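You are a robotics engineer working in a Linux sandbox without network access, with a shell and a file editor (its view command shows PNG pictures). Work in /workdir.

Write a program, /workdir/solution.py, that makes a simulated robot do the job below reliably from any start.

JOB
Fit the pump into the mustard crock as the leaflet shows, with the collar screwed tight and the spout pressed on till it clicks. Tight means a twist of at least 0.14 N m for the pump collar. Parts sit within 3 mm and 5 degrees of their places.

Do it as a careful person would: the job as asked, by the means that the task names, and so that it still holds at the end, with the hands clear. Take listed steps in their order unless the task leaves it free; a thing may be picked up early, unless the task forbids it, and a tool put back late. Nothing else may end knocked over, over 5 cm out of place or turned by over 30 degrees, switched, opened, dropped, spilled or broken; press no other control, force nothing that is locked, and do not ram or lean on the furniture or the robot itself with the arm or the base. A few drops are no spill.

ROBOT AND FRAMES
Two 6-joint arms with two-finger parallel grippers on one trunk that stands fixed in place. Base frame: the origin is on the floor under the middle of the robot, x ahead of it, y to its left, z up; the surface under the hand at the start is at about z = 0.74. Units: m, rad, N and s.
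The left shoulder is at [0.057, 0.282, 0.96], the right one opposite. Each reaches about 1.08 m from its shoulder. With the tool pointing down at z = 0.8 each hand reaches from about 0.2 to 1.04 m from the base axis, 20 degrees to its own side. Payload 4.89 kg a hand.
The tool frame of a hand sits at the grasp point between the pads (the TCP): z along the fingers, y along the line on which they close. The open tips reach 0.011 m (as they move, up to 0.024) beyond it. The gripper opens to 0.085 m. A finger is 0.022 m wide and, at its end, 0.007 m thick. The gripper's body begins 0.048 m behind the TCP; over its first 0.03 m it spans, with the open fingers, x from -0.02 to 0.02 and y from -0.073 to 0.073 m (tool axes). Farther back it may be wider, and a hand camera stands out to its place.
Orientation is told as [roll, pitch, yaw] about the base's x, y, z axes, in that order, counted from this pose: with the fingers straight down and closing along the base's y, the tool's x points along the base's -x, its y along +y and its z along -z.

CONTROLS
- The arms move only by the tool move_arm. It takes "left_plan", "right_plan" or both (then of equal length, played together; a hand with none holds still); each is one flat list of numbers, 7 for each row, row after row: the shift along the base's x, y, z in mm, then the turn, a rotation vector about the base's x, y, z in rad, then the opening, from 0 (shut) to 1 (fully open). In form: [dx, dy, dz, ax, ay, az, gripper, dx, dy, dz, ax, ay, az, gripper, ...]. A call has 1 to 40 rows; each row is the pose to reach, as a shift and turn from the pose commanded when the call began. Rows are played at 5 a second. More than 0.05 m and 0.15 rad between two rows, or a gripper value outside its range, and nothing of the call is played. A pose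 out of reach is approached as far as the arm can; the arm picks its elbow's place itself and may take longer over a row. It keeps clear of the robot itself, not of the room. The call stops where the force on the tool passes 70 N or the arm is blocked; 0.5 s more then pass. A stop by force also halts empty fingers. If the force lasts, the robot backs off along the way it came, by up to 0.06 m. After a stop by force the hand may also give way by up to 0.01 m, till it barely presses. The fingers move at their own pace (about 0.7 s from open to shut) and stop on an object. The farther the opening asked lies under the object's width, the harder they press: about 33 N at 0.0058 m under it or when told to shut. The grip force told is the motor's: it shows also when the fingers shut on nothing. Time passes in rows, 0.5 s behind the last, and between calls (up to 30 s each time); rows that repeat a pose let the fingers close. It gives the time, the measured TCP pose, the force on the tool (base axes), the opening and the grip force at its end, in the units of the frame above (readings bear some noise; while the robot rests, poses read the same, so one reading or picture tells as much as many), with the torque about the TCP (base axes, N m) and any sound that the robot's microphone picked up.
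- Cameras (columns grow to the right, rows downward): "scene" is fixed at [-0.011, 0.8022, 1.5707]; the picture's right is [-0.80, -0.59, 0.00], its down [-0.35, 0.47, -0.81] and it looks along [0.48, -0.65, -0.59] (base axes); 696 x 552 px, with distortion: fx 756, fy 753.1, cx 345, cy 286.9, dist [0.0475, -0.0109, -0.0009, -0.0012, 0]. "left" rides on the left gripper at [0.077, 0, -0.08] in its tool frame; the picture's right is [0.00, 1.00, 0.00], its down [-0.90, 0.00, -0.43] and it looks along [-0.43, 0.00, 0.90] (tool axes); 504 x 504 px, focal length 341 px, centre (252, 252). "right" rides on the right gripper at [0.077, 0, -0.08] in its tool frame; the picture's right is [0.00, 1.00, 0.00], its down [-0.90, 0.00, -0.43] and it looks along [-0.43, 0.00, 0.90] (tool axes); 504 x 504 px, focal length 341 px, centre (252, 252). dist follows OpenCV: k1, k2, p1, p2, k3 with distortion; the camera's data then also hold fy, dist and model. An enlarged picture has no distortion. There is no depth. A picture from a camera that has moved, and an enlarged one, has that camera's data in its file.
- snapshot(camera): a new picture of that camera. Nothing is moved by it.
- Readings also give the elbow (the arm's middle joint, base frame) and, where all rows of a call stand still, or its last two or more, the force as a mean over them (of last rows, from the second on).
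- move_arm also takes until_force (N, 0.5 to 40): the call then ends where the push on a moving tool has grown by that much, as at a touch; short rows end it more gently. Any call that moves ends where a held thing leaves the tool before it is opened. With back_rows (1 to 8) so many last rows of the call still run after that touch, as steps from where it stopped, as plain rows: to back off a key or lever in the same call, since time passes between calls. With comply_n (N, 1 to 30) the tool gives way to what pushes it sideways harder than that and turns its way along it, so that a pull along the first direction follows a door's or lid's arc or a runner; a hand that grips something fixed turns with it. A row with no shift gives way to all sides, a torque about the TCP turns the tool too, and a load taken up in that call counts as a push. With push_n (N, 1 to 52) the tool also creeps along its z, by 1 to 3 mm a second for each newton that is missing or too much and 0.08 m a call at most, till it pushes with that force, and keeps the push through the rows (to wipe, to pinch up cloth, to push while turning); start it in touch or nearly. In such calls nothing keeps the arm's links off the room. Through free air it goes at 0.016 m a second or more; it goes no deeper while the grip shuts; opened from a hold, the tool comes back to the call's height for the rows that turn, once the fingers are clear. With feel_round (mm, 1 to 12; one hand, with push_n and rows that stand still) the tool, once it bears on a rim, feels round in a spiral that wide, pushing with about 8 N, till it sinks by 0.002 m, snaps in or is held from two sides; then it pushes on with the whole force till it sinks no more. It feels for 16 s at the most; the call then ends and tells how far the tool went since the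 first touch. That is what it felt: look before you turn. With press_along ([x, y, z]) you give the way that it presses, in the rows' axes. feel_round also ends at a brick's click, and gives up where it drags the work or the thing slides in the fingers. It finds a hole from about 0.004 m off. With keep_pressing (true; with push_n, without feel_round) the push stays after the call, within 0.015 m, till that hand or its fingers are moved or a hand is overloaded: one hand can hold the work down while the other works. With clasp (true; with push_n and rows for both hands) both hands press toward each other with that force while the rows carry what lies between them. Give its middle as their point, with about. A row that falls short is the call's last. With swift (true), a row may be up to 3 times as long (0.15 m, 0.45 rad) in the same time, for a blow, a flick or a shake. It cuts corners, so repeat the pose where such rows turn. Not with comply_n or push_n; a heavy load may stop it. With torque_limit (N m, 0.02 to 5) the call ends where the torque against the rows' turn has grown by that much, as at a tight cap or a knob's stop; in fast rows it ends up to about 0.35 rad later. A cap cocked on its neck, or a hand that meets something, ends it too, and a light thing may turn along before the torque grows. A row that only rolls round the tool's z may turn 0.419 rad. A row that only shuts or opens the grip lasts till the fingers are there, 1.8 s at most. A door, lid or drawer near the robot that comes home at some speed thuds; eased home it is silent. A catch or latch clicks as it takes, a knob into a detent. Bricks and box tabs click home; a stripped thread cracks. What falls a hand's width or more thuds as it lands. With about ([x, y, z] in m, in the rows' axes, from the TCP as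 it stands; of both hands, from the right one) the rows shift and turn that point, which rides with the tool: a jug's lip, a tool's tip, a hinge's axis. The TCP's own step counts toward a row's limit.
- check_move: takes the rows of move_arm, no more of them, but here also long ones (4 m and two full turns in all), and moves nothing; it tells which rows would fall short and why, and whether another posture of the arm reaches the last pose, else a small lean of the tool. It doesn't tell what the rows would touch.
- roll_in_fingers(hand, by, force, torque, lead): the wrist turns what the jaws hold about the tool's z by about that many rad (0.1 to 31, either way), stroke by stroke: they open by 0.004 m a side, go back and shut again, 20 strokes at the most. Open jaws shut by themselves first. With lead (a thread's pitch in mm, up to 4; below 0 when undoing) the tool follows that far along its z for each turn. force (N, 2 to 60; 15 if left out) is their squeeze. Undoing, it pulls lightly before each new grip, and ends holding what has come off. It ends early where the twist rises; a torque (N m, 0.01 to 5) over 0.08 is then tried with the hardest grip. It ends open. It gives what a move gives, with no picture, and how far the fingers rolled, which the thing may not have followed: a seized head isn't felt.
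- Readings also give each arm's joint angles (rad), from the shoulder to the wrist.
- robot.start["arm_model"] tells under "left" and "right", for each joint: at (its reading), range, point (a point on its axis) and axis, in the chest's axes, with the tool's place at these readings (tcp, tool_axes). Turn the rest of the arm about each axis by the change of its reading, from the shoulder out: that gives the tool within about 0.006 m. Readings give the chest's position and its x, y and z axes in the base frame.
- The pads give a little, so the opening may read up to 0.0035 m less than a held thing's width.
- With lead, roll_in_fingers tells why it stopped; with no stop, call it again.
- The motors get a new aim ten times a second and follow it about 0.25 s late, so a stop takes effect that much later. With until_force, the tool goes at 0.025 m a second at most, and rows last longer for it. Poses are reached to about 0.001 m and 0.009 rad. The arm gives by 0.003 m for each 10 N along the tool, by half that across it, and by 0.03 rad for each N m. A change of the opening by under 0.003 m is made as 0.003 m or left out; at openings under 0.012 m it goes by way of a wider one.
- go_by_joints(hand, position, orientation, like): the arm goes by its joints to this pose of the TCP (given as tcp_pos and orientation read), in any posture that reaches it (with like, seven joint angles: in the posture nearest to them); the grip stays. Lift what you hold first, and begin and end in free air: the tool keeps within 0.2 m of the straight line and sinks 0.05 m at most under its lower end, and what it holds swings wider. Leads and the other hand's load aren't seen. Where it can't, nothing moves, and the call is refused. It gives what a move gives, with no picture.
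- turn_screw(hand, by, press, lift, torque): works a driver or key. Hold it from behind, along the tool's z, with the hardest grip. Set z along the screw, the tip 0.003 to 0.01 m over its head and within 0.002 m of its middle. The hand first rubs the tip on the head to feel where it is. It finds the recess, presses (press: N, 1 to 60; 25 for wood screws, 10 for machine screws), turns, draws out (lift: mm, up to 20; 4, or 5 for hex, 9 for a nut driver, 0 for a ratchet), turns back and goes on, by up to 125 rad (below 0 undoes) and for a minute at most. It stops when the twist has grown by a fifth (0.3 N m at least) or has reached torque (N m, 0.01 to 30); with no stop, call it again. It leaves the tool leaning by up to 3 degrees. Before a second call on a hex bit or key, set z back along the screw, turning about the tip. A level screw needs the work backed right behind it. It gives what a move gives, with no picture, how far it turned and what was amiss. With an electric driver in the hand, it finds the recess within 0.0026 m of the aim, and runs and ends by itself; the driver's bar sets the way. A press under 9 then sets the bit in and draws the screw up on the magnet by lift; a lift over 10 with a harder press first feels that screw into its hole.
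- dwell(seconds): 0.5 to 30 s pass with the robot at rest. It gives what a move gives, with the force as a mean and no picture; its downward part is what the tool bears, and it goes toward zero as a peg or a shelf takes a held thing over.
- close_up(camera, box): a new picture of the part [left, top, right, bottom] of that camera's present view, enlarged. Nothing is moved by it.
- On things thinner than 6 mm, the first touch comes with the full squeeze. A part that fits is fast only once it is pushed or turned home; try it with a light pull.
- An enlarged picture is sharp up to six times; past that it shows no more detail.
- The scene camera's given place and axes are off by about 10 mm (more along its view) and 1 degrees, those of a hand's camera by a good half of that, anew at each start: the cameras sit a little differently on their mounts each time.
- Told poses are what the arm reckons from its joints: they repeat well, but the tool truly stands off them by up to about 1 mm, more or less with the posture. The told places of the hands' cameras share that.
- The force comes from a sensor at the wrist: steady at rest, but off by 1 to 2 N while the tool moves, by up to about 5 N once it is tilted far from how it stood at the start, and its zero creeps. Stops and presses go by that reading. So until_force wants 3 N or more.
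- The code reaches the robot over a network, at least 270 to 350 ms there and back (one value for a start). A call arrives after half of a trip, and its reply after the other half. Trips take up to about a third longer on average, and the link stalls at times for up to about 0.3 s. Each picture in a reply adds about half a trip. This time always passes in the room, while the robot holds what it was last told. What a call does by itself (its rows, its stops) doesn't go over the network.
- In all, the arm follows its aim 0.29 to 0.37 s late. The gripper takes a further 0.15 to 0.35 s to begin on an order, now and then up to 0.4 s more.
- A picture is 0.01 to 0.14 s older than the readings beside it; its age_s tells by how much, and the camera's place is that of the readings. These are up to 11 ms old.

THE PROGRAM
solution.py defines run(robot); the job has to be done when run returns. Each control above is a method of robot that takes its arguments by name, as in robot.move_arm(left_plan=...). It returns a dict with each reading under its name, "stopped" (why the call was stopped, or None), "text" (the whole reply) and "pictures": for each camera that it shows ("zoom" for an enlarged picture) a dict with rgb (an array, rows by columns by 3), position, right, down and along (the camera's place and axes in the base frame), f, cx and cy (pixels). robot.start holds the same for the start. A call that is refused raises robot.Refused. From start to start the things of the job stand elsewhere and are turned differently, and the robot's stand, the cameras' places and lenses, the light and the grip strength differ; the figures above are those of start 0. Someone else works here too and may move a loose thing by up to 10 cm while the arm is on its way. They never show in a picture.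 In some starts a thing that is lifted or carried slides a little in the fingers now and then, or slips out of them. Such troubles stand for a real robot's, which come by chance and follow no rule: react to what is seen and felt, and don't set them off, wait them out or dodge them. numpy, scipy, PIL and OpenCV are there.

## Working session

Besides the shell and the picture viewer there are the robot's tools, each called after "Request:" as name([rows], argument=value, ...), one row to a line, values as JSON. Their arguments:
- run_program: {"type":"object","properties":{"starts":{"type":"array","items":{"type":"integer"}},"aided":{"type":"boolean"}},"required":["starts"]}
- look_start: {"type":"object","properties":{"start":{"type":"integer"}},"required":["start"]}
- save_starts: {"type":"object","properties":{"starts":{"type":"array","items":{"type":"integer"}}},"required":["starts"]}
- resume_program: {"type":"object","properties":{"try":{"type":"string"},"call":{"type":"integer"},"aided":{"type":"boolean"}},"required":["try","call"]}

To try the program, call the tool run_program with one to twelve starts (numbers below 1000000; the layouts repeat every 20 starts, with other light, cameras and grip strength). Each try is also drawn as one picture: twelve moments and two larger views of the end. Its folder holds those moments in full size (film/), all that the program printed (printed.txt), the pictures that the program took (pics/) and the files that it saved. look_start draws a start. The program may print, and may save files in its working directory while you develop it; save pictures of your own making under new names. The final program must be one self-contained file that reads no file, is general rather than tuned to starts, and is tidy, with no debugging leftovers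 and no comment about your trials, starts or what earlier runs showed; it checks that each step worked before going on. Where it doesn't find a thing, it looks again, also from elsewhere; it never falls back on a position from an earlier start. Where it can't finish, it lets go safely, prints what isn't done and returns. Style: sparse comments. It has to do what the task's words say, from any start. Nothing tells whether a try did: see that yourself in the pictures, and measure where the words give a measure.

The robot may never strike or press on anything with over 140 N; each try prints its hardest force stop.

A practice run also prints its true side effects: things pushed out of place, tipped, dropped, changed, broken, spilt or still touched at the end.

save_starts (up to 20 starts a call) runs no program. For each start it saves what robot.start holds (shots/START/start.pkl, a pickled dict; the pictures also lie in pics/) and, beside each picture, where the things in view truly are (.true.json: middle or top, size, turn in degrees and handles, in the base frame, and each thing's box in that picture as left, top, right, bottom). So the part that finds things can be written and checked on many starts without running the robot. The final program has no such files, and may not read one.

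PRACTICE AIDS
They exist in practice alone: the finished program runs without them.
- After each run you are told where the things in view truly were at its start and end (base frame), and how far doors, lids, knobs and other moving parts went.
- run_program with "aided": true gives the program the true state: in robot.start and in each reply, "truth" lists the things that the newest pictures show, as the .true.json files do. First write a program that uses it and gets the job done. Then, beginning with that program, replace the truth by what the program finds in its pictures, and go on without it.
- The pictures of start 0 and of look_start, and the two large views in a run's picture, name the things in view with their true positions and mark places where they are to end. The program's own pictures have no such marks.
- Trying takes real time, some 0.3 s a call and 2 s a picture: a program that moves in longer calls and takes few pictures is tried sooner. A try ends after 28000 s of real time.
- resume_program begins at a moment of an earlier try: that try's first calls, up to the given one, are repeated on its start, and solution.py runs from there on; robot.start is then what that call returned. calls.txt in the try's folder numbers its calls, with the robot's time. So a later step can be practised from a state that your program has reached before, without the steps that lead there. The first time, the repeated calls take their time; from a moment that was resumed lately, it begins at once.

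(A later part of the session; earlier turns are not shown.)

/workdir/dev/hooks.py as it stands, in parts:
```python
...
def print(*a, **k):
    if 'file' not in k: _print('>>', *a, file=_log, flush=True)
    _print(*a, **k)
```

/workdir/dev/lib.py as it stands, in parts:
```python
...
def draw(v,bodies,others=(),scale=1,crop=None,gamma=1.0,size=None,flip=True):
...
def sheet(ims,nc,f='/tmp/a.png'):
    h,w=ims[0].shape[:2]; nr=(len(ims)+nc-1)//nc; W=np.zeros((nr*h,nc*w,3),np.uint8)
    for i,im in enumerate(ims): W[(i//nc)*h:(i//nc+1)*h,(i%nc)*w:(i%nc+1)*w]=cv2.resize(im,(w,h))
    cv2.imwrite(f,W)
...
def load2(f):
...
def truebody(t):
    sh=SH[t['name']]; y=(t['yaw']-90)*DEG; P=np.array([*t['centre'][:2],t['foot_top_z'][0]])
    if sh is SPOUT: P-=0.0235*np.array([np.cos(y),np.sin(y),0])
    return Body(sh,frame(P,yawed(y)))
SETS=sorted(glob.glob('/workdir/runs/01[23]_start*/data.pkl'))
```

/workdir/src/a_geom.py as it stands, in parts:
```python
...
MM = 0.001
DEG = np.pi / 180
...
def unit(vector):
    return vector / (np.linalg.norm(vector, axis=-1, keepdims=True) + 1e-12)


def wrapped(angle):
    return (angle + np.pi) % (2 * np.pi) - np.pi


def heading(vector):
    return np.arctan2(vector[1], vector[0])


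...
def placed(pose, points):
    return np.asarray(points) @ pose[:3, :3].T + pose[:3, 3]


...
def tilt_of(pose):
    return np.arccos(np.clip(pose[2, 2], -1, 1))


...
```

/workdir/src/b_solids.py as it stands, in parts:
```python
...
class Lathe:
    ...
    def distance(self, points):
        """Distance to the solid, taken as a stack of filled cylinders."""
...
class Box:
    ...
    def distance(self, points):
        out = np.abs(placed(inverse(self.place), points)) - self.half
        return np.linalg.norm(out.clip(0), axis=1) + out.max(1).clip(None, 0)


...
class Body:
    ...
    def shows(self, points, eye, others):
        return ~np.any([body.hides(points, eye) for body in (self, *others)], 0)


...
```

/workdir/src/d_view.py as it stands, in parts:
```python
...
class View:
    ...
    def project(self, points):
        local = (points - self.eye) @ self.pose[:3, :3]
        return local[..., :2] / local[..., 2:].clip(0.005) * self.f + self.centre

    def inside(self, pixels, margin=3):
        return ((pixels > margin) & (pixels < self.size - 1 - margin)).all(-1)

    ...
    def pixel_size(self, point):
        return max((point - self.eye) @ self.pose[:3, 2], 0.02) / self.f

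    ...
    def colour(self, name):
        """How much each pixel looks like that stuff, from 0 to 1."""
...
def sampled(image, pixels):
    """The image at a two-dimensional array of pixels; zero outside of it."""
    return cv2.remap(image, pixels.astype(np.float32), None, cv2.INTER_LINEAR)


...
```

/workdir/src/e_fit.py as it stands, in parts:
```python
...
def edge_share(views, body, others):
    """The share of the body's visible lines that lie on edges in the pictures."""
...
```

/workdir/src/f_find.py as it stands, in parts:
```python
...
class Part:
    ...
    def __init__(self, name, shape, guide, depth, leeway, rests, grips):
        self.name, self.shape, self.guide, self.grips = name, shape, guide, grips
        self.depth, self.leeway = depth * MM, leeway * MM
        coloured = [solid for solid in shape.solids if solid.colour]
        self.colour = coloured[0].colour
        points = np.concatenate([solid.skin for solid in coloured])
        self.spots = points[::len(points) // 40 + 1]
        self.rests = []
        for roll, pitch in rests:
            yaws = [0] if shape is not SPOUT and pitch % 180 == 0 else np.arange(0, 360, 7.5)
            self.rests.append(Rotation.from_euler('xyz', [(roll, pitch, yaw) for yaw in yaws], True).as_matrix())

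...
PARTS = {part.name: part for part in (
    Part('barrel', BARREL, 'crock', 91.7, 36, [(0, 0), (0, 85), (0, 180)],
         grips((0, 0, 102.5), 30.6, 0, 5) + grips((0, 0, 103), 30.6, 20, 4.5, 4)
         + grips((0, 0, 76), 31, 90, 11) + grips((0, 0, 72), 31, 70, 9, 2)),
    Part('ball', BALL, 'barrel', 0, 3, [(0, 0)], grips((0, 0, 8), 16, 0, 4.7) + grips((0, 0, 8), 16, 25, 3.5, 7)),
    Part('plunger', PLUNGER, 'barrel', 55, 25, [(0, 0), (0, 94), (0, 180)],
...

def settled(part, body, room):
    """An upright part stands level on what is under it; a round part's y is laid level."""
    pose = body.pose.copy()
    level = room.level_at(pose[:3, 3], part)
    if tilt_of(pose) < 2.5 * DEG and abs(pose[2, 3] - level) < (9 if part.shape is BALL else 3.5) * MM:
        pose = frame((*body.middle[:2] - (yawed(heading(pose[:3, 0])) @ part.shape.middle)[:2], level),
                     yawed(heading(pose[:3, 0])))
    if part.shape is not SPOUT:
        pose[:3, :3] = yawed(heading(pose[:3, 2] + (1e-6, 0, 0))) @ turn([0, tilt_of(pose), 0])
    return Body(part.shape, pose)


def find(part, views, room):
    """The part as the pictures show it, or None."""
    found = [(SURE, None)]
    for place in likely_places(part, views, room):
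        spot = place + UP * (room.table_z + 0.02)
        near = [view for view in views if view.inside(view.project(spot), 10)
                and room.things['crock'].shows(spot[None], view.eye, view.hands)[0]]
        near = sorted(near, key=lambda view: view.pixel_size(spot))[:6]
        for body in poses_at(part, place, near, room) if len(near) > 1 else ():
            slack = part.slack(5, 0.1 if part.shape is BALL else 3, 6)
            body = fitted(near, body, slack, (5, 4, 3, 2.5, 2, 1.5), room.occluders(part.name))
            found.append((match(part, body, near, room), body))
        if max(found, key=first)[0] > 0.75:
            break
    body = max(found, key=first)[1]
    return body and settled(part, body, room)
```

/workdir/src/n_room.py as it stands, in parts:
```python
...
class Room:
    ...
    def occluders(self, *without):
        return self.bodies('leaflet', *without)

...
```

```bash
cd /workdir; cat src/n_room.py src/o_survey.py src/p_plan.py
```

```text
# ---------------------------------------------------------------- getting about

class Room:
    """What is known to stand on the table, and ways round it."""

    def __init__(self, arms):
        self.arms = arms
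        self.things = {}
        self.table_z = TABLE_Z

    def set_board(self, pose):
        for name, shape in (('board', BOARD), ('stands', STANDS), ('cup', CUP), ('leaflet', LEAFLET_ROOM)):
            self.things[name] = Body(shape, pose)

    def level_at(self, point, part):
        """The height of what the part would stand on there."""
        x, y, _ = placed(inverse(self.things['board'].pose), point)
        if part.shape is BALL and np.hypot(x - CUP_SEAT[0], y - CUP_SEAT[1]) < 8 * MM:
            return self.table_z + BOARD_THICKNESS + CUP_SEAT[2]
        return self.table_z + BOARD_THICKNESS * (abs(x) < 0.12 and abs(y) < 0.27)

    def bodies(self, *without):
        return [body for name, body in self.things.items() if name not in without]

    def occluders(self, *without):
        return self.bodies('leaflet', *without)

    def blockers(self, *without):
        return self.bodies('leaflet', 'board', 'cup', *without)

    def clearance(self, points, poses, *without):
        """The least distance to the room of tool-frame points carried through the poses."""
        points = np.concatenate([placed(pose, points) for pose in poses])
        return min(points[:, 2].min() - self.table_z, *(body.distance(points) for body in self.bodies(*without)), 1)

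    def follows(self, side, poses, joints):
        """The joints at the end of the poses, if the arm gets there with its wrist clear."""
        result = self.arms.chains[side].follow(poses, joints)
        if result is None:
            return None
        wrists = result[1].reshape(-1, 3)
        gaps = [wrists[:, 2].min() - self.table_z, *(body.distance(wrists, 0.1) for body in self.bodies())]
        return result[0] if min(gaps) > WRIST_RADIUS else None

    def routes(self, side, start, goal, joints, points, *without):
        """Ways from start to goal that keep the points clear, each with the joints at its end."""
        margin = min(0.02, self.clearance(points, [start, goal], *without) - 2 * MM)
        lowest = max(start[2, 3], goal[2, 3])
        for height in (None, *(max(lowest, self.table_z + rise) for rise in (0.2, 0.28, 0.36))):
            stops = [start, goal]
            if height:
                stops[1:1] = [shifted(pose, UP * (height - pose[2, 3])) for pose in stops]
            for extra_turns in (0, 1, -1):
                poses = [pose for k, pair in enumerate(zip(stops, stops[1:]))
                         for pose in between(*pair, extra_turns=extra_turns * (2 * k + 2 == len(stops)))]
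                if margin > 0 and self.clearance(points, poses, *without) >= margin:
                    end = self.follows(side, poses, joints)
                    if end is not None:
                        yield poses, end
                elif not extra_turns:
                    break

    def go(self, side, goal, opening=FULL_GAP):
        """Takes the empty hand to the goal; False if there is no way."""
        points = hand_shape(round(opening, 3)).skin
        for poses, _ in self.routes(side, self.arms.tool(side), goal, self.arms.joints(side), points):
            if self.arms.in_reach(side, poses):
                self.arms.play(side, poses + [goal], opening)
                return np.linalg.norm(self.arms.tool(side)[:3, 3] - goal[:3, 3]) < 0.01
        return False

    def park(self, side):
        spot = np.array([0.45, 0.42 * SIDES[side], self.table_z + 0.36])
        if np.linalg.norm(self.arms.tool(side)[:3, 3] - spot) > 0.01:
            any(self.go(side, frame(spot, tool_axes(yaw))) for yaw in (0, -SIDES[side], SIDES[side]))

    def views(self, side, aims):
        """Pictures from those of the (target, distance, azimuth, elevation) that the hand gets to."""
        self.park(other(side))
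        return [self.arms.look(side) for aim in aims if self.go(side, viewpoint(*aim))]


def other(side):
    return 'right' if side == 'left' else 'left'


# ---------------------------------------------------------------- the first look round

def board_in(views):
    """The board's pose from the blue in the pictures; None unless all of it shows."""
    points = []
    for view in views:
        count, labels, stats, _ = cv2.connectedComponentsWithStats(
            cv2.erode((view.blue() > 0.65).astype(np.uint8), np.ones((5, 5), np.uint8)))
        for label in range(1, count):
            if stats[label, cv2.CC_STAT_AREA] > 1500:
                pixels = np.argwhere(labels == label)[::5, ::-1]
                points.append(view.on_plane(pixels, TABLE_Z + BOARD_THICKNESS)[:, :2])
    if not points:
        return None
    middle, size, angle = cv2.minAreaRect(np.concatenate(points).astype(np.float32))
    if np.abs(np.sort(size) - (0.24, 0.54)).max() > 0.06:
        return None
    yaw = wrapped(2 * (angle + 90 * (size[0] > size[1])) * DEG) / 2
    return frame((*middle, TABLE_Z + BOARD_THICKNESS), yawed(yaw))


def survey(room):
    """Finds the board and the crock, and how each camera sits on its hand. Returns the pictures."""
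    arms, views = room.arms, []
    for ahead, aside in ((0.57, 0.17), (0.57, 0.36), (0.7, 0.05), (0.45, 0.2)):
        for side, sign in SIDES.items():
            views += room.views(side, [((ahead, aside * sign, TABLE_Z), 0.44, 0, 90)])
        board = board_in(views)
        if board is not None:
            break
    else:
        raise GiveUp('the board was not found')
    room.set_board(board)
    room.things['crock'] = Body(CROCK, board)
    for side in reversed(SIDES):
        sign = SIDES[side]
        flank, middle = placed(board, [(-0.03, 0.18 * sign, 0.01), (-0.02, 0.03 * sign, 0.06)])
        views += room.views(side, [(flank, 0.38, -80 * sign, 55), (middle, 0.32, -80 * sign, 40),
                                   (middle, 0.3, -150 * sign, 65), (middle, 0.3, 0, 90),
                                   (middle, 0.3, 70 * sign, 65), ((flank + middle) / 2, 0.34, 0, 48)])
    slack = np.array([0.02, 0.02, 0.005, 1e-5, 1e-5, 0.05])
    bodies, stands = [room.things['crock'], room.things['board']], [room.things['stands']]
    bodies = adjust(views, bodies, [slack] * 2, (30, 25, 20, 12, 8, 5, 4), stands, arms.mounts, by_blue=True)
    stands = [Body(STANDS, bodies[1].pose)]
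    crock, board = adjust(views, bodies, [slack] * 2, (3, 2.5, 2, 2, 1.5, 1.5), stands, arms.mounts)
    room.set_board(board.pose)
    room.things['crock'] = crock
    room.table_z = crock.pose[2, 3] - BOARD_THICKNESS
    return views


# ---------------------------------------------------------------- choosing a grip

APPROACH = 0.06
HOVER = 0.035
TOPS = {'crock': 0.115, 'barrel': 0.1071, 'plunger': 0.092}


def backed(tool, distance=APPROACH):
    return shifted(tool, -distance * tool[:3, 2])


def lean_of(tool):
    return np.pi - tilt_of(tool)


def angle_between(pose, goal):
    return np.linalg.norm(turn_of(goal[:3, :3] @ pose[:3, :3].T))


def mouth_of(part, room):
    return placed(room.things[part.guide].pose, UP * TOPS[part.guide])


def seat_of(part, room):
    seat = mouth_of(part, room) - UP * part.depth
    if part.shape is COLLAR:
        seat[:2] = room.things['crock'].pose[:2, 3]
    return seat


def shortfall(part, grip, seated_tool, room):
    """How far above its seat the part is when the hand can go no deeper."""
    points = hand_shape(round(grip.width, 3)).skin
    for rise in np.arange(0, 0.06, 0.002):
        if room.clearance(points, [shifted(seated_tool, UP * rise)], part.name) > 1.5 * MM:
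            return rise
    return np.inf


def loaded(part, grip):
    """The points of the hand and of what it holds, in the tool's frame."""
    return np.concatenate([hand_shape(round(grip.width, 3)).skin, placed(grip.pose, part.shape.skin)])


def lifted(part, grip, grasp, room):
    """The tool's pose once the part is drawn straight up out of its surroundings."""
    for rise in (0.05, 0.08, 0.11, 0.14):
        tool = shifted(grasp, UP * rise)
        if room.clearance(loaded(part, grip), [tool], part.name) > 4 * MM:
            break
    return tool


def ranked_grips(part, room):
    """(side, grip, opening) for the grips that have room, the best first."""
    body, ranked = room.things[part.name], []
    aside = placed(inverse(room.things['board'].pose), body.middle)[1]
    for grip in part.grips:
        grasp = body.pose @ inverse(grip.pose)
        if lean_of(grasp) > 58 * DEG:
            continue
        shut = room.clearance(hand_shape(round(grip.width, 3)).skin, [grasp], part.name)
        options = []
        for play in (0.02, 0.012, 0.007) if shut > 0.8 * MM else ():
            way = [backed(grasp, distance) for distance in (0, 0.015, 0.035, APPROACH)]
            gap = min(shut, room.clearance(hand_shape(round(grip.width + play, 3)).skin, way, part.name))
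            if gap > 0.8 * MM:
                options.append((3 * MM / gap + 4 * MM / play, grip.width + play))
        for side, sign in SIDES.items() if options else ():
            cost = (min(options)[0] + lean_of(grasp) + 0.7 * lean_of(inverse(grip.pose))
                    + 0.2 * angle_between(grasp, frame(axes=FINGERS_DOWN)) - 4 * sign * np.clip(aside, -0.15, 0.15))
            ranked.append((cost, side, grip, min(options)[1]))
    return [entry[1:] for entry in sorted(ranked, key=first)]


def seated_tools(part, grip, grasp, front, room):
    """The tool's poses with the part in its seat, the best first."""
    tools = []
    for yaw in np.arange(-180, 180, 15) * DEG:
        tool = frame(seat_of(part, room), yawed(front + yaw)) @ inverse(grip.pose)
        cost = 0.3 * angle_between(tool, grasp) + angle_between(tool, frame(axes=FINGERS_DOWN))
        tools.append((cost + tool[0, 2] * 0.6 + 1.5 * abs(yaw) * (part.shape is SPOUT), tool))
    return [tool for _, tool in sorted(tools, key=first)]


def plan_transfer(part, front, room):
    """(side, grip, opening, the part's axes in its seat) for a transfer that the arm can make."""
    arms = room.arms
    for side, grip, opening in ranked_grips(part, room)[:40]:
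        grasp = room.things[part.name].pose @ inverse(grip.pose)
        raised = lifted(part, grip, grasp, room)
        picking = between(backed(grasp), grasp) + between(grasp, raised)
        points = hand_shape(round(opening, 3)).skin
        for way, joints in room.routes(side, arms.tool(side), backed(grasp), arms.joints(side), points):
            joints = room.follows(side, picking, joints)
            if joints is not None and arms.in_reach(side, way + picking):
                break
        else:
            continue
        for seated in seated_tools(part, grip, grasp, front, room)[:14]:
            short = shortfall(part, grip, seated, room)
            if short > part.leeway:
                continue
            hover, release = shifted(seated, UP * (part.depth + HOVER)), shifted(seated, UP * short)
            placing = between(hover, release) + between(release, backed(release))
            for carry, end in room.routes(side, raised, hover, joints, loaded(part, grip), part.name):
                if room.follows(side, placing, end) is not None and arms.in_reach(side, way + picking + carry + placing):
                    return side, grip, opening, (seated @ grip.pose)[:3, :3]
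                break
    return None
```

```bash
cd /workdir; cat src/q_job.py; cat dev/hooks.py dev/lib.py dev/mk.sh dev/tf.py
```

```text
# ---------------------------------------------------------------- the job

TIGHT = 0.22
LEAD = 3 * MM
THREAD_TRAVEL = 9 * MM


class Mishap(Exception):
    """A step went wrong in a way that another go may mend."""


class Job:
    def __init__(self, robot):
        self.arms = Arms(robot)
        self.room = Room(self.arms)
        self.things = self.room.things
        self.stack = ['crock']
        self.stale = set()
        self.front = np.pi
        self.side = self.load = self.source = None

    def prepare(self):
        views = survey(self.room)
        for name in ('barrel', 'spout', 'collar', 'plunger', 'ball'):
            body = find(PARTS[name], views, self.room)
            if body:
                self.things[name] = body
        self.front = heading(-self.things['board'].pose[:3, 0])

    def fit(self, part):
        """Brings the part to its seat, with further goes after a mishap."""
        for _ in range(10):
            try:
                self.insert(part, *self.fetch(part))
                if self.is_seated(part):
                    return
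                raise Mishap('it is not in its seat')
            except Mishap as trouble:
                print(f'{part.name}: {trouble}; trying again')
                self.stale.add(part.name)
                self.let_go()
        raise GiveUp(f'the {part.name} would not go in')

    # ------------------------------------------------------------ finding and picking

    def locate(self, part):
        """Looks for the part round its last place, then all over the table."""
        board = self.things['board'].pose
        last = self.things.pop(part.name, None)
        rounds = []
        if last:
            spot = np.r_[last.middle[:2], self.room.table_z + 0.02]
            side = 'left' if spot[1] > board[1, 3] else 'right'
            rounds.append([(side, spot)])
        for ahead in (-0.08, 0.04, -0.2):
            rounds.append([(side, placed(board, (ahead, sign * aside, 0.01)))
                           for side, sign in SIDES.items() for aside in (0.08, 0.3)])
        for spots in rounds:
            views = []
            for side, spot in spots:
                sign = SIDES[side]
                views += self.room.views(side, [(spot, 0.33, 0, 85), (spot, 0.33, -80 * sign, 50),
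                                                (spot, 0.33, -150 * sign, 65), (spot, 0.33, 50 * sign, 60)])
            body = find(part, views, self.room)
            if body:
                self.things[part.name] = body
                self.stale.discard(part.name)
                return
        raise GiveUp(f'the {part.name} was not found')

    def glance(self, part):
        """Brings the part's pose up to date from the working hand's camera."""
        body, others = self.things[part.name], self.room.occluders(part.name)
        view = self.arms.look(self.side, body.skin())
        _, body = best_shift([view], body, square_grid(0.006, 0.0015), others)
        body = fitted([view], body, part.slack(4, 0.3, 0.2, 4), (3, 2, 1.5, 1, 1), others)
        if match(part, body, [view], self.room) < SURE:
            raise Mishap('it is not where it was')
        self.things[part.name] = body
        return body

    def fetch(self, part):
        arms, room = self.arms, self.room
        if part.name in self.stale or part.name not in self.things:
            self.locate(part)
        for side in SIDES:
            room.park(side)
        plan = plan_transfer(part, self.front, room)
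        if plan is None:
            raise Mishap('there is no way to take it')
        side, grip, opening, axes = plan
        self.side = side
        if not room.go(side, backed(self.things[part.name].pose @ inverse(grip.pose)), opening):
            raise Mishap('the hand did not get there')
        self.grasp(part, grip)
        self.load, self.source = (part, grip), arms.tool(side)
        self.stale.add(part.name)
        raised = lifted(part, grip, self.source, room)
        self.carry(between(self.source, shifted(self.source, UP * 0.012), 0.005)
                   + between(shifted(self.source, UP * 0.012), raised, 0.02))
        return grip, axes

    def grasp(self, part, grip):
        """Comes in from the backed pose, with a look before and after, and shuts the jaws."""
        arms, side = self.arms, self.side
        grasp = self.glance(part).pose @ inverse(grip.pose)
        arms.line(side, backed(grasp, 0.045))
        touched = arms.line(side, grasp, 0.005, until_force=5)
        if touched:
            arms.line(side, backed(arms.tool(side), 1 * MM))
        try:
            miss = placed(inverse(arms.tool(side)), (self.glance(part).pose @ inverse(grip.pose))[:3, 3])
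            if abs(miss[2]) > 3.5 * MM or np.hypot(*miss[:2]) > 6 * MM:
                raise Mishap('the fingers are not round it')
            if abs(miss[1]) > 0.7 * MM or abs(miss[0]) > 2 * MM:
                shift = arms.tool(side)[:3, :2] @ miss[:2]
                arms.line(side, shifted(arms.tool(side), shift * (1, 1, shift[2] > 0)), until_force=5)
            opening = arms.openings[side]
            arms.jaws(side, 0)
            if abs(arms.gap(side) - grip.width) > 3.5 * MM:
                arms.jaws(side, opening)
                raise Mishap('the jaws did not close on it')
        except Mishap:
            arms.line(side, backed(arms.tool(side)), 0.02)
            raise

    def carry(self, poses, **options):
        part, grip = self.load
        stopped = self.arms.play(self.side, poses, **options)
        tool = self.arms.tool(self.side)
        if self.arms.gap(self.side) < max(grip.width - 8 * MM, grip.width / 2):
            self.things[part.name] = Body(part.shape, tool @ grip.pose)
            self.load = None
            self.arms.line(self.side, shifted(tool, UP * 0.04), 0.02)
            self.arms.call('dwell', seconds=3)
            raise Mishap('it slipped out of the fingers')
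        return stopped

    def carry_to(self, goal):
        arms, side = self.arms, self.side
        for poses, _ in self.room.routes(side, arms.tool(side), goal, arms.joints(side), loaded(*self.load),
                                         self.load[0].name):
            if arms.in_reach(side, poses):
                self.carry(poses + [goal])
                if np.linalg.norm(arms.tool(side)[:3, 3] - goal[:3, 3]) < 0.01:
                    return
                break
        raise Mishap('the arm did not get there with it')

    def release(self):
        arms, side = self.arms, self.side
        arms.jaws(side, min(arms.gap(side) + 0.012, FULL_GAP))
        self.load = None
        arms.line(side, backed(arms.tool(side), 0.015), 0.005)
        arms.line(side, backed(arms.tool(side), APPROACH - 0.015), 0.02)

    def let_go(self):
        """Sets what the hand holds back down where it was taken from."""
        if not self.load:
            return
        part, grip = self.load
        self.room.park(other(self.side))
        try:
            self.carry_to(lifted(part, grip, self.source, self.room))
        except Mishap:
            if not self.load:
                return
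        self.arms.line(self.side, shifted(self.source, -UP * 0.002), 0.005, until_force=4)
        self.things[part.name] = Body(part.shape, self.arms.tool(self.side) @ grip.pose)
        self.release()

    # ------------------------------------------------------------ putting in

    def watch(self, target):
        """Brings the other hand's camera to where it sees the target from the side."""
        side = other(self.side)
        self.things['hand'] = hand = self.arms.hand(self.side)
        ring = target + np.array([(x, y, z) for x in (-0.02, 0.02) for y in (-0.02, 0.02) for z in (-0.02, 0, 0.02)])
        stands = [viewpoint(target, 0.3, -azimuth * SIDES[side], elevation)
                  for elevation in (22, 35) for azimuth in (85, 60, 110, 35)]
        stands.sort(key=lambda tool: hand.hides(ring, placed(tool, CAMERA_AT)).sum() // 4)
        there = any(self.room.go(side, tool) for tool in stands)
        del self.things['hand']
        return [self.side, side] if there else [self.side]

    def measure(self, sides, part, body, held):
        """Fits the crock, what is in it and the part to new pictures; the part, if they show it."""
        mouth = mouth_of(part, self.room)
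        span = np.concatenate([body.skin(), mouth + square_grid(0.03, 0.03), [self.things['crock'].pose[:3, 3] + UP * 0.09]])
        span = span[span[:, 2] > self.things['crock'].pose[2, 3] + 0.085]
        views = [self.arms.look(side, span) for side in sides]
        self.things.pop(part.name, None)
        rest = self.room.occluders(*self.stack)
        if held:
            tool = self.arms.tool(self.side)
            slides = np.array([(x, 0, z) for x in range(-10, 11, 2) for z in range(-20, 21, 2)]) * MM @ tool[:3, :3].T
            pivot = placed(body.pose, held.contact)
            options = [Body(part.shape, twisted(body.pose, np.r_[0, 0, 0, tool[:3, 1] * pitch * DEG], pivot))
                       for pitch in ((0,) if part.shape is BALL else (0, -5, 5, -11, 11))]
            _, body = max((best_shift(views, option, slides, self.room.occluders()) for option in options), key=first)
        else:
            shifts = np.concatenate([square_grid(0.002, 0.002) + UP * rise * MM for rise in range(-10, 13, 2)])
            _, body = best_shift(views, body, shifts, self.room.occluders())
        slacks = [np.array([1.5 * MM, 1.5 * MM, 0.5 * MM, *[(2 if name == 'plunger' else 0.05) * DEG] * 3])
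                  for name in self.stack]
        *stack, body = adjust(views, [self.things[name] for name in self.stack] + [body],
                              slacks + [part.slack(4, 4, 4, 8)], (4, 3, 2, 1.5, 1, 1, 0.7), rest)
        self.things.update(zip(self.stack, stack))
        self.views = views
        return body if match(part, body, views, self.room) > SURE - 0.1 else None

    def aim(self, part, grip, sides, rise):
        """Brings the part square over its guide, that far above it."""
        arms, side = self.arms, self.side
        for _ in range(4):
            body = self.measure(sides, part, Body(part.shape, arms.tool(side) @ grip.pose), grip)
            if body is None:
                raise Mishap('it does not show in the hand as it should')
            tool = arms.tool(side)
            grip = Grip(inverse(tool) @ body.pose, grip.width, grip.contact)
            self.load = part, grip
            upright = np.zeros(3) if part.shape is BALL else swing(body.pose[:3, 2], UP)
            shift = mouth_of(part, self.room) + UP * rise - body.pose[:3, 3]
            goal = twisted(tool, np.r_[shift, upright], body.pose[:3, 3])
            self.carry(between(tool, goal, 0.01, 0.05) + [goal], until_force=6)
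            if np.linalg.norm(shift) < (3 if part.shape is BALL else 1.5) * MM and np.linalg.norm(upright) < 1.5 * DEG:
                break
        return grip

    def insert(self, part, grip, axes):
        arms, room, side = self.arms, self.room, self.side
        self.carry_to(frame(mouth_of(part, room) + UP * HOVER, axes) @ inverse(grip.pose))
        sides = self.watch(mouth_of(part, room) + UP * 0.02)
        for _ in range(3):
            grip = self.aim(part, grip, sides, 0.007)
            above = arms.tool(side)
            foot = (above @ grip.pose)[:3, 3]
            entered = shifted(above, mouth_of(part, room) - UP * min(0.7 * part.depth, 0.04) - foot)
            seated = shifted(above, seat_of(part, room) - foot)
            short = shortfall(part, grip, seated, room)
            end = shifted(seated, UP * (short if short or part.shape is BALL else -3 * MM))
            way = between(above, entered, 0.004) + between(entered, end, 0.004)
            self.carry([pose for pose in way if pose[2, 3] >= end[2, 3]], until_force=5)
            left = arms.tool(side)[2, 3] - seated[2, 3]
            if -2.5 * MM < left <= min(short + 4 * MM, part.leeway + 4 * MM):
                self.things[part.name] = Body(part.shape, shifted(seated @ grip.pose, -UP * 0.075 * (part.shape is BALL)))
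                self.release()
                return
            self.carry(between(arms.tool(side), above, 0.005))
        raise Mishap('it caught on the way in')

    def is_seated(self, part):
        if part.shape is BALL:
            return self.ball_shows()
        body = self.measure(list(SIDES), part, self.things[part.name], None)
        if body is None:
            return False
        self.things[part.name] = body
        miss = body.pose[:3, 3] - seat_of(part, self.room)
        if abs(miss[2]) > 2.5 * MM or np.hypot(*miss[:2]) > 4 * MM or tilt_of(body.pose) > 6 * DEG:
            return False
        self.stack.append(part.name)
        return True

    def ball_shows(self):
        mouth = mouth_of(PARTS['ball'], self.room)
        self.room.park(other(self.side))
        self.room.go(self.side, viewpoint(mouth, 0.19, 0, 90))
        view = self.arms.look(self.side, mouth + square_grid(0.015, 0.015))
        self.views = [view]
        del self.things['ball']
        return True

    # ------------------------------------------------------------ making fast

    def twist(self):
        return self.arms.reading[self.side + '_ft_torque'][2]

    def tighten(self):
        """Screws the collar down stroke by stroke till the twist has risen."""
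        arms, room, side = self.arms, self.room, self.side
        grip = PARTS['collar'].grips[0]
        room.park(other(side))
        axis = self.things['crock'].pose[:3, 3]
        lowest = seat_of(PARTS['collar'], room)[2] - THREAD_TRAVEL
        foot = np.r_[axis[:2], self.things['collar'].pose[2, 3]]
        opening, stroke = grip.width + 0.012, 3.0
        start = frame(foot, yawed(stroke / 2)) @ inverse(grip.pose)
        if not room.go(side, backed(start), opening):
            raise GiveUp('the hand did not get to the collar')
        arms.line(side, start, 0.005, until_force=5)
        for _ in range(12):
            idle = self.twist()
            arms.jaws(side, 0)
            start = arms.tool(side)
            drop = max(min(LEAD * stroke / (2 * np.pi), foot[2] - lowest + 0.5 * MM), 0)
            turns = [twisted(start, np.r_[0, 0, -drop * s, 0, 0, -stroke * s], start[:3, 3])
                     for s in np.arange(1, 31) / 30]
            stopped = arms.play(side, turns, torque_limit=0.08)
            twist = self.twist() - idle
            if stopped:
                for _ in range(14):
                    if twist >= TIGHT:
                        break
                    tool = arms.tool(side)
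                    step = twisted(tool, np.r_[0, 0, 0, 0, 0, -np.clip((TIGHT - twist) / 2, 0.03, 0.07)], tool[:3, 3])
                    arms.play(side, [step] * 3)
                    twist = self.twist() - idle
            if twist >= TIGHT:
                break
            done = -wrapped(heading(arms.tool(side)[:3, 0]) - heading(start[:3, 0]) + 1.5) + 1.5
            foot[2] = max(foot[2] - LEAD * done / (2 * np.pi), lowest)
            arms.jaws(side, opening)
            arms.line(side, frame(foot, yawed(stroke / 2)) @ inverse(grip.pose))
        self.release()
        self.stack.remove('collar')
        sides = self.watch(foot + UP * 0.03)
        body = self.measure(sides, PARTS['collar'], Body(COLLAR, frame(foot)), None)
        self.things['collar'] = body or Body(COLLAR, frame(foot))
        self.stack.append('collar')
        if twist < TIGHT or self.things['collar'].pose[2, 3] > lowest + 2 * MM:
            raise GiveUp('the collar is not tight')

    def press(self):
        """Turns the spout's nozzle to the front and presses the spout on till it clicks."""
        arms, room, side, part = self.arms, self.room, self.side, PARTS['spout']
        for _ in range(5):
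            pose = self.things['spout'].pose
            off = wrapped(self.front - heading(pose[:3, 0]))
            if 'snap' in arms.sounds and abs(off) < 2 * DEG:
                return
            room.park(other(side))
            step = np.clip(off, -1.7, 1.7)
            upright = frame(pose[:3, 3], yawed(heading(pose[:3, 0])))
            halfway = twisted(upright, np.r_[0, 0, 0, 0, 0, step / 2], pose[:3, 3])
            grip = min((grip for grip in part.grips if lean_of(inverse(grip.pose)) < DEG),
                       key=lambda grip: angle_between(halfway @ inverse(grip.pose), frame(axes=FINGERS_DOWN))
                       + 3 * abs(grip.pose[1, 0]))
            start = upright @ inverse(grip.pose)
            if not room.go(side, backed(start), grip.width + 0.014):
                raise GiveUp('the hand did not get to the spout')
            arms.line(side, start, 0.005, until_force=5)
            arms.jaws(side, 0)
            tool = arms.tool(side)
            arms.line(side, twisted(tool, np.r_[0, 0, 0, 0, 0, step], tool[:3, 3]))
            if step == off and 'snap' not in arms.sounds:
                arms.line(side, shifted(arms.tool(side), -UP * 0.014), 0.002, until_force=27)
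            self.release()
            self.stack.remove('spout')
            guess = Body(SPOUT, twisted(upright, np.r_[0, 0, 0, 0, 0, step], pose[:3, 3]))
            self.things['spout'] = self.measure(self.watch(guess.middle), part, guess, None) or guess
            self.stack.append('spout')
        raise GiveUp('the spout did not click on facing the front')


def run(robot):
    job = Job(robot)
    steps = [('look over the table', job.prepare)]
    for part in PARTS.values():
        steps.append((f'fit the {part.name}', functools.partial(job.fit, part)))
        if part.shape is COLLAR:
            steps.append(('screw the collar tight', job.tighten))
    steps.append(('press the spout on', job.press))
    try:
        while steps:
            steps[0][1]()
            del steps[0]
    except (GiveUp, robot.Refused) as trouble:
        print(f'Stopped: {trouble}. Not done: ' + ', '.join(name for name, _ in steps))
        job.let_go()
    else:
        print('The pump is fitted.')
    for side in SIDES:
        job.room.park(side)


# ======== development hooks
import pickle, time, traceback
_log = open('log.txt', 'w'); _T = {}; _ims = []; _dump = []
np.set_printoptions(precision=1, suppress=True, linewidth=200)
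def LOG(*a): print(*a, file=_log, flush=True)
_call = Arms.call
def _spy(self, name, **k):
    r = _call(self, name, **k); _spy.n = getattr(_spy, 'n', 0) + 1
    for t in r.get('truth') or []: _T[t['name'].split()[-1]] = t
    if r.get('stopped') or r.get('heard'):
        s = 'left' if 'left_plan' in k else 'right'
        LOG(f"   [{r['clock']:.0f}] stop", s, str(r.get('stopped'))[:50], r.get('heard'), np.array(r[s + '_tcp_pos']) * 1000, r[s + '_force'], r[s + '_ft_torque'][2])
    for p in r.get('pictures', {}).values(): _spy.raw = p['rgb']
    return r
Arms.call = _spy
_look = Arms.look
def _look2(self, side, points=None):
    v = _look(self, side, points); v.raw = _spy.raw; return v
Arms.look = _look2
def _err(name, b):
    t = _T.get(name)
    if not t or b is None: return ''
    c = placed(b.pose, {'barrel': (0, 0, .0535), 'ball': (0, 0, .008), 'plunger': (0, 0, .046), 'collar': (0, 0, .0175), 'spout': (.0235, 0, .015), 'crock': (0, 0, .0575)}[name])
    return f"err {(c - t['centre']) / MM} tilt {tilt_of(b.pose) / DEG:.1f}/{t['tilt']}" + (f" yaw {wrapped(heading(b.pose[:3, 0]) - (t['yaw'] - 90) * DEG) / DEG:.1f}" if name == 'spout' else '')
def _draw(v, bodies, others, text):
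    im = np.ascontiguousarray(((v.raw / 255.) ** 0.7 * 255).astype(np.uint8)[:, :, ::-1])
    for b in bodies:
        _, px, _, o = v.lines(b, [x for x in list(bodies) + list(others) if x is not b and x.shape is not b.shape])
        for p, oo in zip(px, o): cv2.circle(im, (int(p[0] * 16), int(p[1] * 16)), 16, (0, 255, 0) if oo else (255, 0, 255), -1, cv2.LINE_AA, 4)
    im = im[::-1, ::-1].copy(); cv2.putText(im, f'{len(_ims)} {text}', (5, 28), 0, 0.9, (0, 0, 255), 2)
    cv2.imwrite(f'o{len(_ims):03d}.jpg', im); _ims.append(0)
_match = match
def match(part, body, views, room):
    m = _match(part, body, views, room); match.last = (m, edge_share(views, body, room.occluders(part.name)), body, views); return m
def _wrap(cls, name, after):
    f = getattr(cls, name)
    def g(self, *a, **k):
        try: r = f(self, *a, **k)
        except (Mishap, GiveUp) as e:
            after(self, e, *a); raise
        after(self, r, *a); return r
    setattr(cls, name, g)
def _g(self, r, part):
    m, e, b, vs = match.last; LOG(f'  glance o{len(_ims)}', part.name, f'm{m:.2f} e{e:.2f}', _err(part.name, b)); _draw(vs[0], [b], self.room.occluders(), f'glance {m:.2f}')
_wrap(Job, 'glance', _g)
def _m(self, r, sides, part, body, held):
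    m, e, b, vs = match.last
    LOG(f"  measure o{len(_ims)} {'held' if held else 'seat'}", part.name, len(vs), f'm{m:.2f} e{e:.2f}', 'moved', (b.pose[:3, 3] - body.pose[:3, 3]) / MM, f'{angle_between(b.pose, body.pose) / DEG:.1f}', 'off', (b.pose[:3, 3] - (mouth_of(part, self.room) if held else seat_of(part, self.room))) / MM, _err(part.name, b), '| crock', f"e{edge_share(vs, self.things['crock'], self.room.occluders('crock') + [b]):.2f}", _err('crock', self.things['crock'])[:22])
    for v in vs: _draw(v, [b] + [self.things[n] for n in self.stack], self.room.occluders(), f'{part.name} {m:.2f}')
_wrap(Job, 'measure', _m)
def _b(self, r):
    LOG('  ball', r, getattr(self, 'dbg', ''), _T.get('ball', {}).get('centre')); _draw(self.views[0], [], [], 'ball')
_wrap(Job, 'ball_shows', _b)
_wrap(Job, 'prepare', lambda self, r: [LOG('found', n, _err(n, self.things.get(n))) for n in ['crock', *PARTS]])
_wrap(Job, 'locate', lambda self, r, part: LOG('located', part.name, r, _err(part.name, self.things.get(part.name)), self.things[part.name].middle * 1000 if part.name in self.things else None))
_wrap(Job, 'fit', lambda self, r, part: LOG(f"== fit {part.name} {r} at {self.arms.reading['clock']:.0f} s"))
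_wrap(Job, 'grasp', lambda self, r, part, grip: LOG(f'  grasp {r} gap {self.arms.gap(self.side) * 1000:.1f}'))
_wrap(Job, 'insert', lambda self, r, part, *a: LOG(f'  insert {r}'))
_tw = Job.twist
def _tw2(self):
    t = _tw(self); a = self.arms; LOG(f'   twist {t:.3f} yaw {heading(-a.tool(self.side)[:3, 0]):.2f} z {a.tool(self.side)[2, 3] * 1000:.1f}', a.reading[self.side + '_force']); return t
Job.twist = _tw2
_plan = plan_transfer
def plan_transfer(part, front, room):
    t = time.process_time(); p = _plan(part, front, room)
    if p:
        g = room.things[part.name].pose @ inverse(p[1].pose); s = frame(axes=p[3]) @ inverse(p[1].pose)
        LOG(f'plan {part.name} {p[0]} w{p[1].width * 1000:.0f} open {p[2] * 1000:.0f} pick lean {lean_of(g) / DEG:.0f} x', g[:3, 0], 'z', g[:3, 2], f'place lean {lean_of(s) / DEG:.0f} x', s[:3, 0], 'z', s[:3, 2], f'{time.process_time() - t:.1f}s')
    else: LOG('plan none', part.name, f'{time.process_time() - t:.1f}s')
    return p
_print = print
def print(*a, **k):
    if 'file' not in k: _print('>>', *a, file=_log, flush=True)
    _print(*a, **k)
import glob,pickle,sys,time
for _f in sorted(glob.glob('/workdir/src/*.py')):
    exec(compile(open(_f).read(),_f,'exec'))
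OPEN=hand_shape(0.085)
def load(f):
    D=pickle.load(open(f,'rb'))
    V=[]
    for p in D['views']:
        v=View(p,p['side'],p['tool'],MOUNT,[Body(OPEN,p['tool'])]); v.tag=p['tag']; v.raw=p['rgb']; V.append(v)
    return D,V
def draw(v,bodies,others=(),scale=1,crop=None,gamma=1.0,size=None,flip=True):
    im=np.clip((getattr(v,'raw',v.rgb)/255.)**gamma*255,0,255).astype(np.uint8)[:,:,::-1]
    x0=y0=0
    if crop is not None:
        c=v.project(bodies[0].middle); h=int(crop/v.pixel_size(bodies[0].middle))
        x0,y0=int(c[0])-h,int(c[1])-h
        im=cv2.warpAffine(np.ascontiguousarray(im),np.float32([[1,0,-x0],[0,1,-y0]]),(2*h,2*h))
    if size: scale=size/im.shape[0]
    im=cv2.resize(im,(int(round(im.shape[1]*scale)),int(round(im.shape[0]*scale))),interpolation=cv2.INTER_CUBIC)
    for b in bodies:
        _,px,_,o=v.lines(b,[x for x in list(bodies)+list(others) if x is not b])
        for p,oo in zip(px,o):
            q=((p-[x0,y0]+0.5)*scale-0.5)*16
            cv2.circle(im,(int(q[0]),int(q[1])),14,(0,255,0) if oo else (255,0,255),-1,cv2.LINE_AA,4)
    return im[::-1,::-1].copy() if flip else im
def sheet(ims,nc,f='/tmp/a.png'):
    h,w=ims[0].shape[:2]; nr=(len(ims)+nc-1)//nc; W=np.zeros((nr*h,nc*w,3),np.uint8)
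    for i,im in enumerate(ims): W[(i//nc)*h:(i//nc+1)*h,(i%nc)*w:(i%nc+1)*w]=cv2.resize(im,(w,h))
    cv2.imwrite(f,W)
np.set_printoptions(precision=2,suppress=True,linewidth=200)
SH={'pump barrel':BARREL,'valve ball':BALL,'pump plunger':PLUNGER,'pump collar':COLLAR,'pump spout':SPOUT}
def load2(f):
    D=pickle.load(open(f,'rb')); V=[]
    for p in D['views']:
        v=View(p,p['side'],p['tool'],D['mounts'][p['side']],[Body(hand_shape(round(g,3)),t) for g,t in p['hands']]); v.raw=p['rgb']
        if 'pose' in p: v.pose=p['pose']
        V.append(v)
    room=Room(None); room.set_board(D['things']['board']); room.things['crock']=Body(CROCK,D['things']['crock'])
    room.table_z=room.things['crock'].pose[2,3]-0.012
    return D,V,room
def truebody(t):
    sh=SH[t['name']]; y=(t['yaw']-90)*DEG; P=np.array([*t['centre'][:2],t['foot_top_z'][0]])
    if sh is SPOUT: P-=0.0235*np.array([np.cos(y),np.sin(y),0])
    return Body(sh,frame(P,yawed(y)))
SETS=sorted(glob.glob('/workdir/runs/01[23]_start*/data.pkl'))
#!/bin/sh
cd /workdir && cat src/*.py "$@" > solution.py && python3 -m py_compile solution.py && wc -l solution.py
exec(open('/workdir/dev/lib.py').read())
ims=[]
for f in SETS[int(sys.argv[1])::2]:
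    D,V,room=load2(f); o=f.split('/')[-2][9:]
    for n,p in PARTS.items():
        t0=time.time(); find.log=[]; b,m=find(p,V,room); t=[t for k,t in D['truth'].items() if n in k][0]
        if b is None: o+=f' | {n} NONE'; continue
        room.things[n]=b
        if n in sys.argv[2:]: print(find.log); ims+=[draw(v,[b],room.occluders(n),size=240,crop=b.shape.radius*1.2,gamma=0.7) for v in sorted([v for v in V if v.inside(v.project(b.middle),10)],key=lambda v:v.pixel_size(b.middle))[:4]]
        tb=truebody(t); e=(b.pose[:3,3]-tb.pose[:3,3])/MM
        wrong=[l[0] for l in find.log if np.hypot(l[3]-b.middle[0],l[4]-b.middle[1])>0.03]
        o+=f" | {n[:3]} {m:.2f}/{max(wrong,default=0):.2f} "+(f"{np.round(e,1)} t{tilt_of(b.pose)/DEG:.1f}" if not t['tilt'] else f"LY t{tilt_of(b.pose)/DEG:.0f}/{t['tilt']}")+(f" y{wrapped(heading(b.pose[:3,0])-heading(tb.pose[:3,0]))/DEG:.1f}" if n=='spout' and not t['tilt'] else '')+f" {time.time()-t0:.0f}s"
    print(o,flush=True)
if ims: sheet(ims,8,'/tmp/a%s.png'%sys.argv[1])
```

```bash
cd /workdir; cat dev/mont.py; python3 - <<'E'
import cv2,numpy as np
ims=[cv2.imread(f'runs/014_start3/o{i:03d}.jpg') for i in range(8)]
W=np.vstack([np.hstack([cv2.resize(i,(400,400)) for i in ims[k:k+4]]) for k in (0,4)])
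cv2.imwrite('/tmp/a.png',W)
E
```

```text
import pickle,sys,cv2,numpy as np
o=pickle.load(open(sys.argv[1]+'/shots.pkl','rb'))
S=int(sys.argv[2]) if len(sys.argv)>2 else 400
names=sys.argv[3:] or list(o)
nc=min(len(names),max(1,1600//S)); nr=(len(names)+nc-1)//nc
W=np.zeros((nr*S,nc*S,3),np.uint8)
for i,n in enumerate(names):
    im=cv2.resize(o[n]['rgb'][::-1,::-1,::-1],(S,S),interpolation=cv2.INTER_AREA).copy()
    cv2.putText(im,n,(4,16),0,0.55,(0,255,0),2)
    W[(i//nc)*S:(i//nc+1)*S,(i%nc)*S:(i%nc+1)*S]=im
cv2.imwrite('/tmp/a.png',W)
```

View /tmp/a.png

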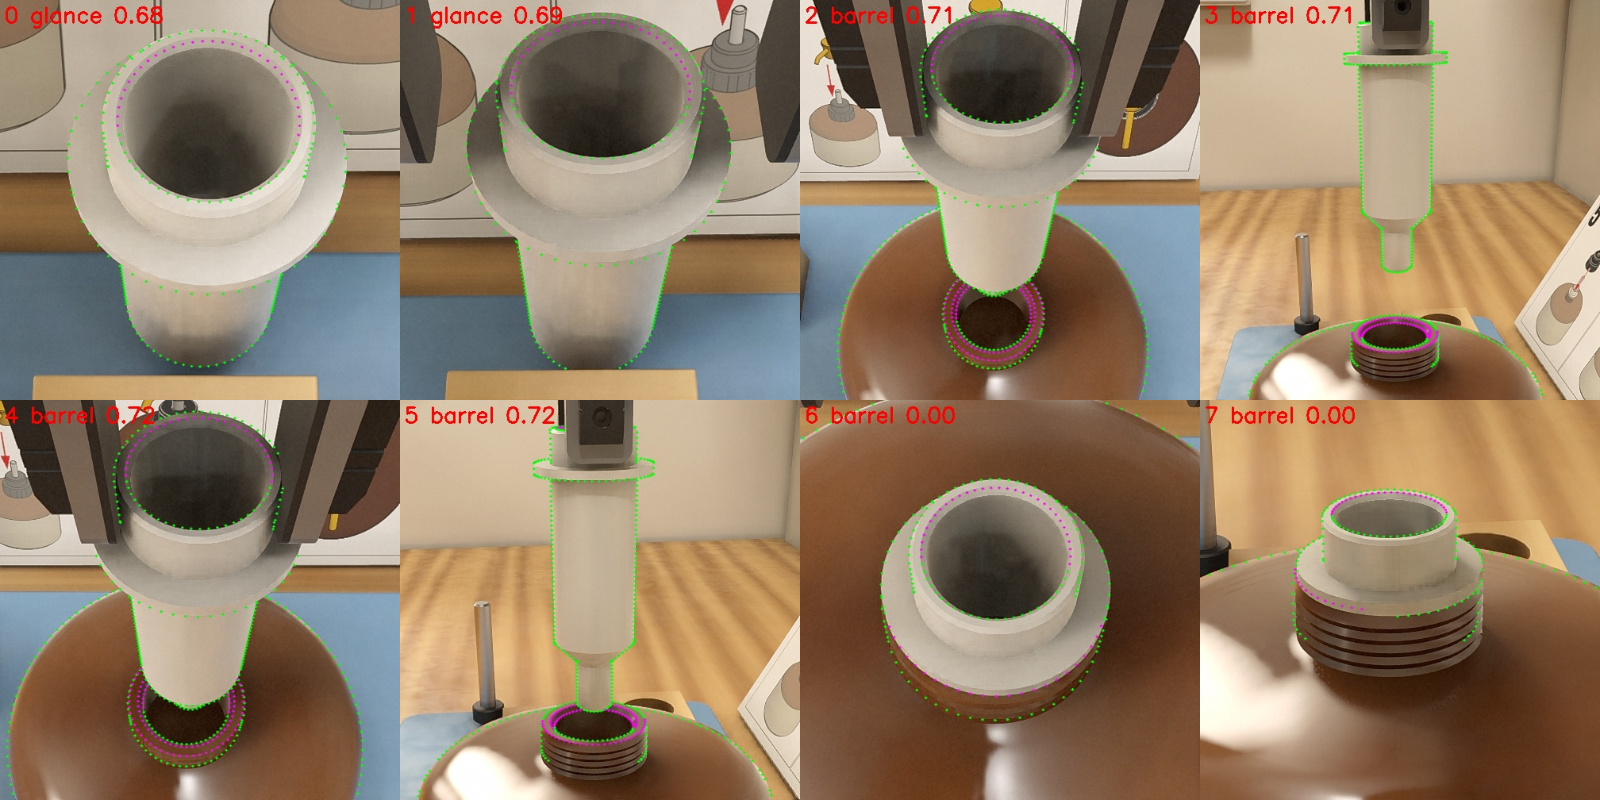

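```bash
cd /workdir; python3 - <<'E'
import re
p='src/f_find.py'; s=open(p).read()
old=s[s.index('def match('):s.index('def settled(')]
new='''def match(part, body, views, room):
    """How surely the pictures show the part there, from 0 to 1."""
    others, points, colours = room.occluders(part.name), placed(body.pose, part.coat), []
    for view in views:
        pixels = view.project(points)
        keep = view.inside(pixels) & body.shows(points + MM * unit(view.eye - points), view.eye, (*view.hands, *others))
        colours.append(sampled(view.colour(part.colour), pixels[None])[0, keep])
    colours = np.concatenate(colours)
    return np.sqrt(colours.sum() / (len(colours) + 1) * edge_share(views, body, others))


'''
s=s.replace(old,new)
s=s.replace('''        points = np.concatenate([solid.skin for solid in coloured])
        self.spots = points[::len(points) // 40 + 1]
''','''        self.coat = np.concatenate([solid.skin for solid in coloured])
        self.spots = self.coat[::len(self.coat) // 40 + 1]
''')
s=s.replace('''            found.append((match(part, body, near, room), body))
''','''            if room.things['leaflet'].distance(body.middle[None]) > 0:
                found.append((match(part, body, near, room), body))
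''')
open(p,'w').write(s)
E
cat > dev/tf.py <<'E'
exec(open('/workdir/dev/lib.py').read())
ims=[]; LOGS=[]
_m=match
def match(part,body,views,room):
    m=_m(part,body,views,room); LOGS.append((m,body)); return m
for f in SETS[int(sys.argv[1])::2]:
    D,V,room=load2(f); o=f.split('/')[-2][9:]
    for n in ('barrel','spout','collar','plunger','ball'):
        p=PARTS[n]
        t0=time.time(); LOGS.clear(); b=find(p,V,room); t=[t for k,t in D['truth'].items() if n in k][0]
        if b is None: o+=f' | {n} NONE {[round(l[0],2) for l in LOGS]}'; continue
        room.things[n]=b; m=max(l[0] for l in LOGS)
        if n in sys.argv[2:]: ims+=[draw(v,[b],room.occluders(n),size=240,crop=b.shape.radius*1.2,gamma=0.7) for v in sorted([v for v in V if v.inside(v.project(b.middle),10)],key=lambda v:v.pixel_size(b.middle))[:4]]
        tb=truebody(t); e=(b.pose[:3,3]-tb.pose[:3,3])/MM
        wrong=[l[0] for l in LOGS if np.linalg.norm(l[1].middle-b.middle)>0.03]
        o+=f" | {n[:3]} {m:.2f}/{max(wrong,default=0):.2f} "+(f"{np.linalg.norm(e):.1f}" if not t['tilt'] else f"LY t{tilt_of(b.pose)/DEG:.0f}/{t['tilt']}")+(f" y{wrapped(heading(b.pose[:3,0])-heading(tb.pose[:3,0]))/DEG:.1f}" if n=='spout' and not t['tilt'] else '')+f" {time.time()-t0:.0f}s"
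    print(o,flush=True)
if ims: sheet(ims,8,'/tmp/a%s.png'%sys.argv[1])
E
export OMP_NUM_THREADS=1; (python3 dev/tf.py 0 & python3 dev/tf.py 1; wait); dev/mk.sh dev/hooks.py
```

```text
3 | bar 0.86/0.50 0.7 2s | spo 0.81/0.00 0.8 y-0.3 2s | col 0.88/0.00 0.4 1s | plu 0.76/0.66 0.9 2s | bal 0.83/0.00 0.8 0s
1 | bar 0.87/0.32 1.1 2s | spo 0.74/0.00 1.0 y0.1 3s | col 0.82/0.00 0.9 1s | plu 0.61/0.22 LY t94/94 2s | bal 0.75/0.00 1.0 0s
11 | bar 0.90/0.00 1.1 2s | spo 0.90/0.00 LY t86/86 2s | col 0.83/0.00 0.5 1s | plu 0.78/0.55 0.9 1s | bal 0.87/0.00 1.2 1s
10 | bar 0.90/0.30 0.9 1s | spo 0.80/0.00 1.0 y0.4 2s | col 0.87/0.00 1.0 1s | plu 0.80/0.66 0.9 2s | bal 0.87/0.00 0.8 0s
14 | bar 0.88/0.00 0.6 2s | spo 0.80/0.00 0.7 y-0.1 2s | col 0.83/0.00 0.8 1s | plu 0.81/0.66 0.3 2s | bal 0.85/0.00 1.1 0s
13 | bar 0.87/0.32 1.1 1s | spo 0.81/0.00 1.0 y-0.3 2s | col 0.86/0.00 0.5 1s | plu 0.76/0.62 1.2 2s | bal 0.83/0.00 0.5 0s
17 | bar 0.89/0.38 1.1 1s | spo 0.82/0.00 LY t87/86 2s | col 0.79/0.00 1.5 1s | plu 0.69/0.62 1.1 3s | bal 0.82/0.00 1.6 0s
15 | bar 0.84/0.00 0.4 2s | spo 0.78/0.00 1.6 y0.1 2s | col 0.80/0.00 1.3 1s | plu 0.83/0.58 0.5 1s | bal 0.70/0.23 1.2 1s
18 | bar 0.91/0.37 0.4 1s | spo 0.81/0.00 0.3 y-0.3 2s | col 0.81/0.00 0.8 1s | plu 0.75/0.63 0.1 1s | bal 0.82/0.00 1.0 0s
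2 | bar 0.85/0.51 0.7 2s | spo 0.74/0.00 0.8 y0.2 3s | col 0.83/0.00 1.0 1s | plu 0.83/0.62 0.9 2s | bal 0.84/0.00 1.9 0s
7 | bar 0.91/0.34 1.7 1s | spo 0.82/0.00 1.2 y-0.2 2s | col 0.87/0.00 1.0 1s | plu 0.57/0.42 LY t94/94 4s | bal 0.86/0.00 1.6 0s
5 | bar 0.80/0.43 1.2 3s | spo 0.75/0.00 1.0 y0.0 3s | col 0.85/0.00 0.7 1s | plunger NONE [np.float32(0.36), np.float32(0.47), np.float32(0.12), np.float32(0.37), np.float32(0.4), np.float32(0.18), np.float32(0.46), np.float32(0.19), np.float32(0.1), np.float32(0.36), np.float32(0.27), np.float32(0.18)] | bal 0.75/0.56 1.0 1s
1560 solution.py
```

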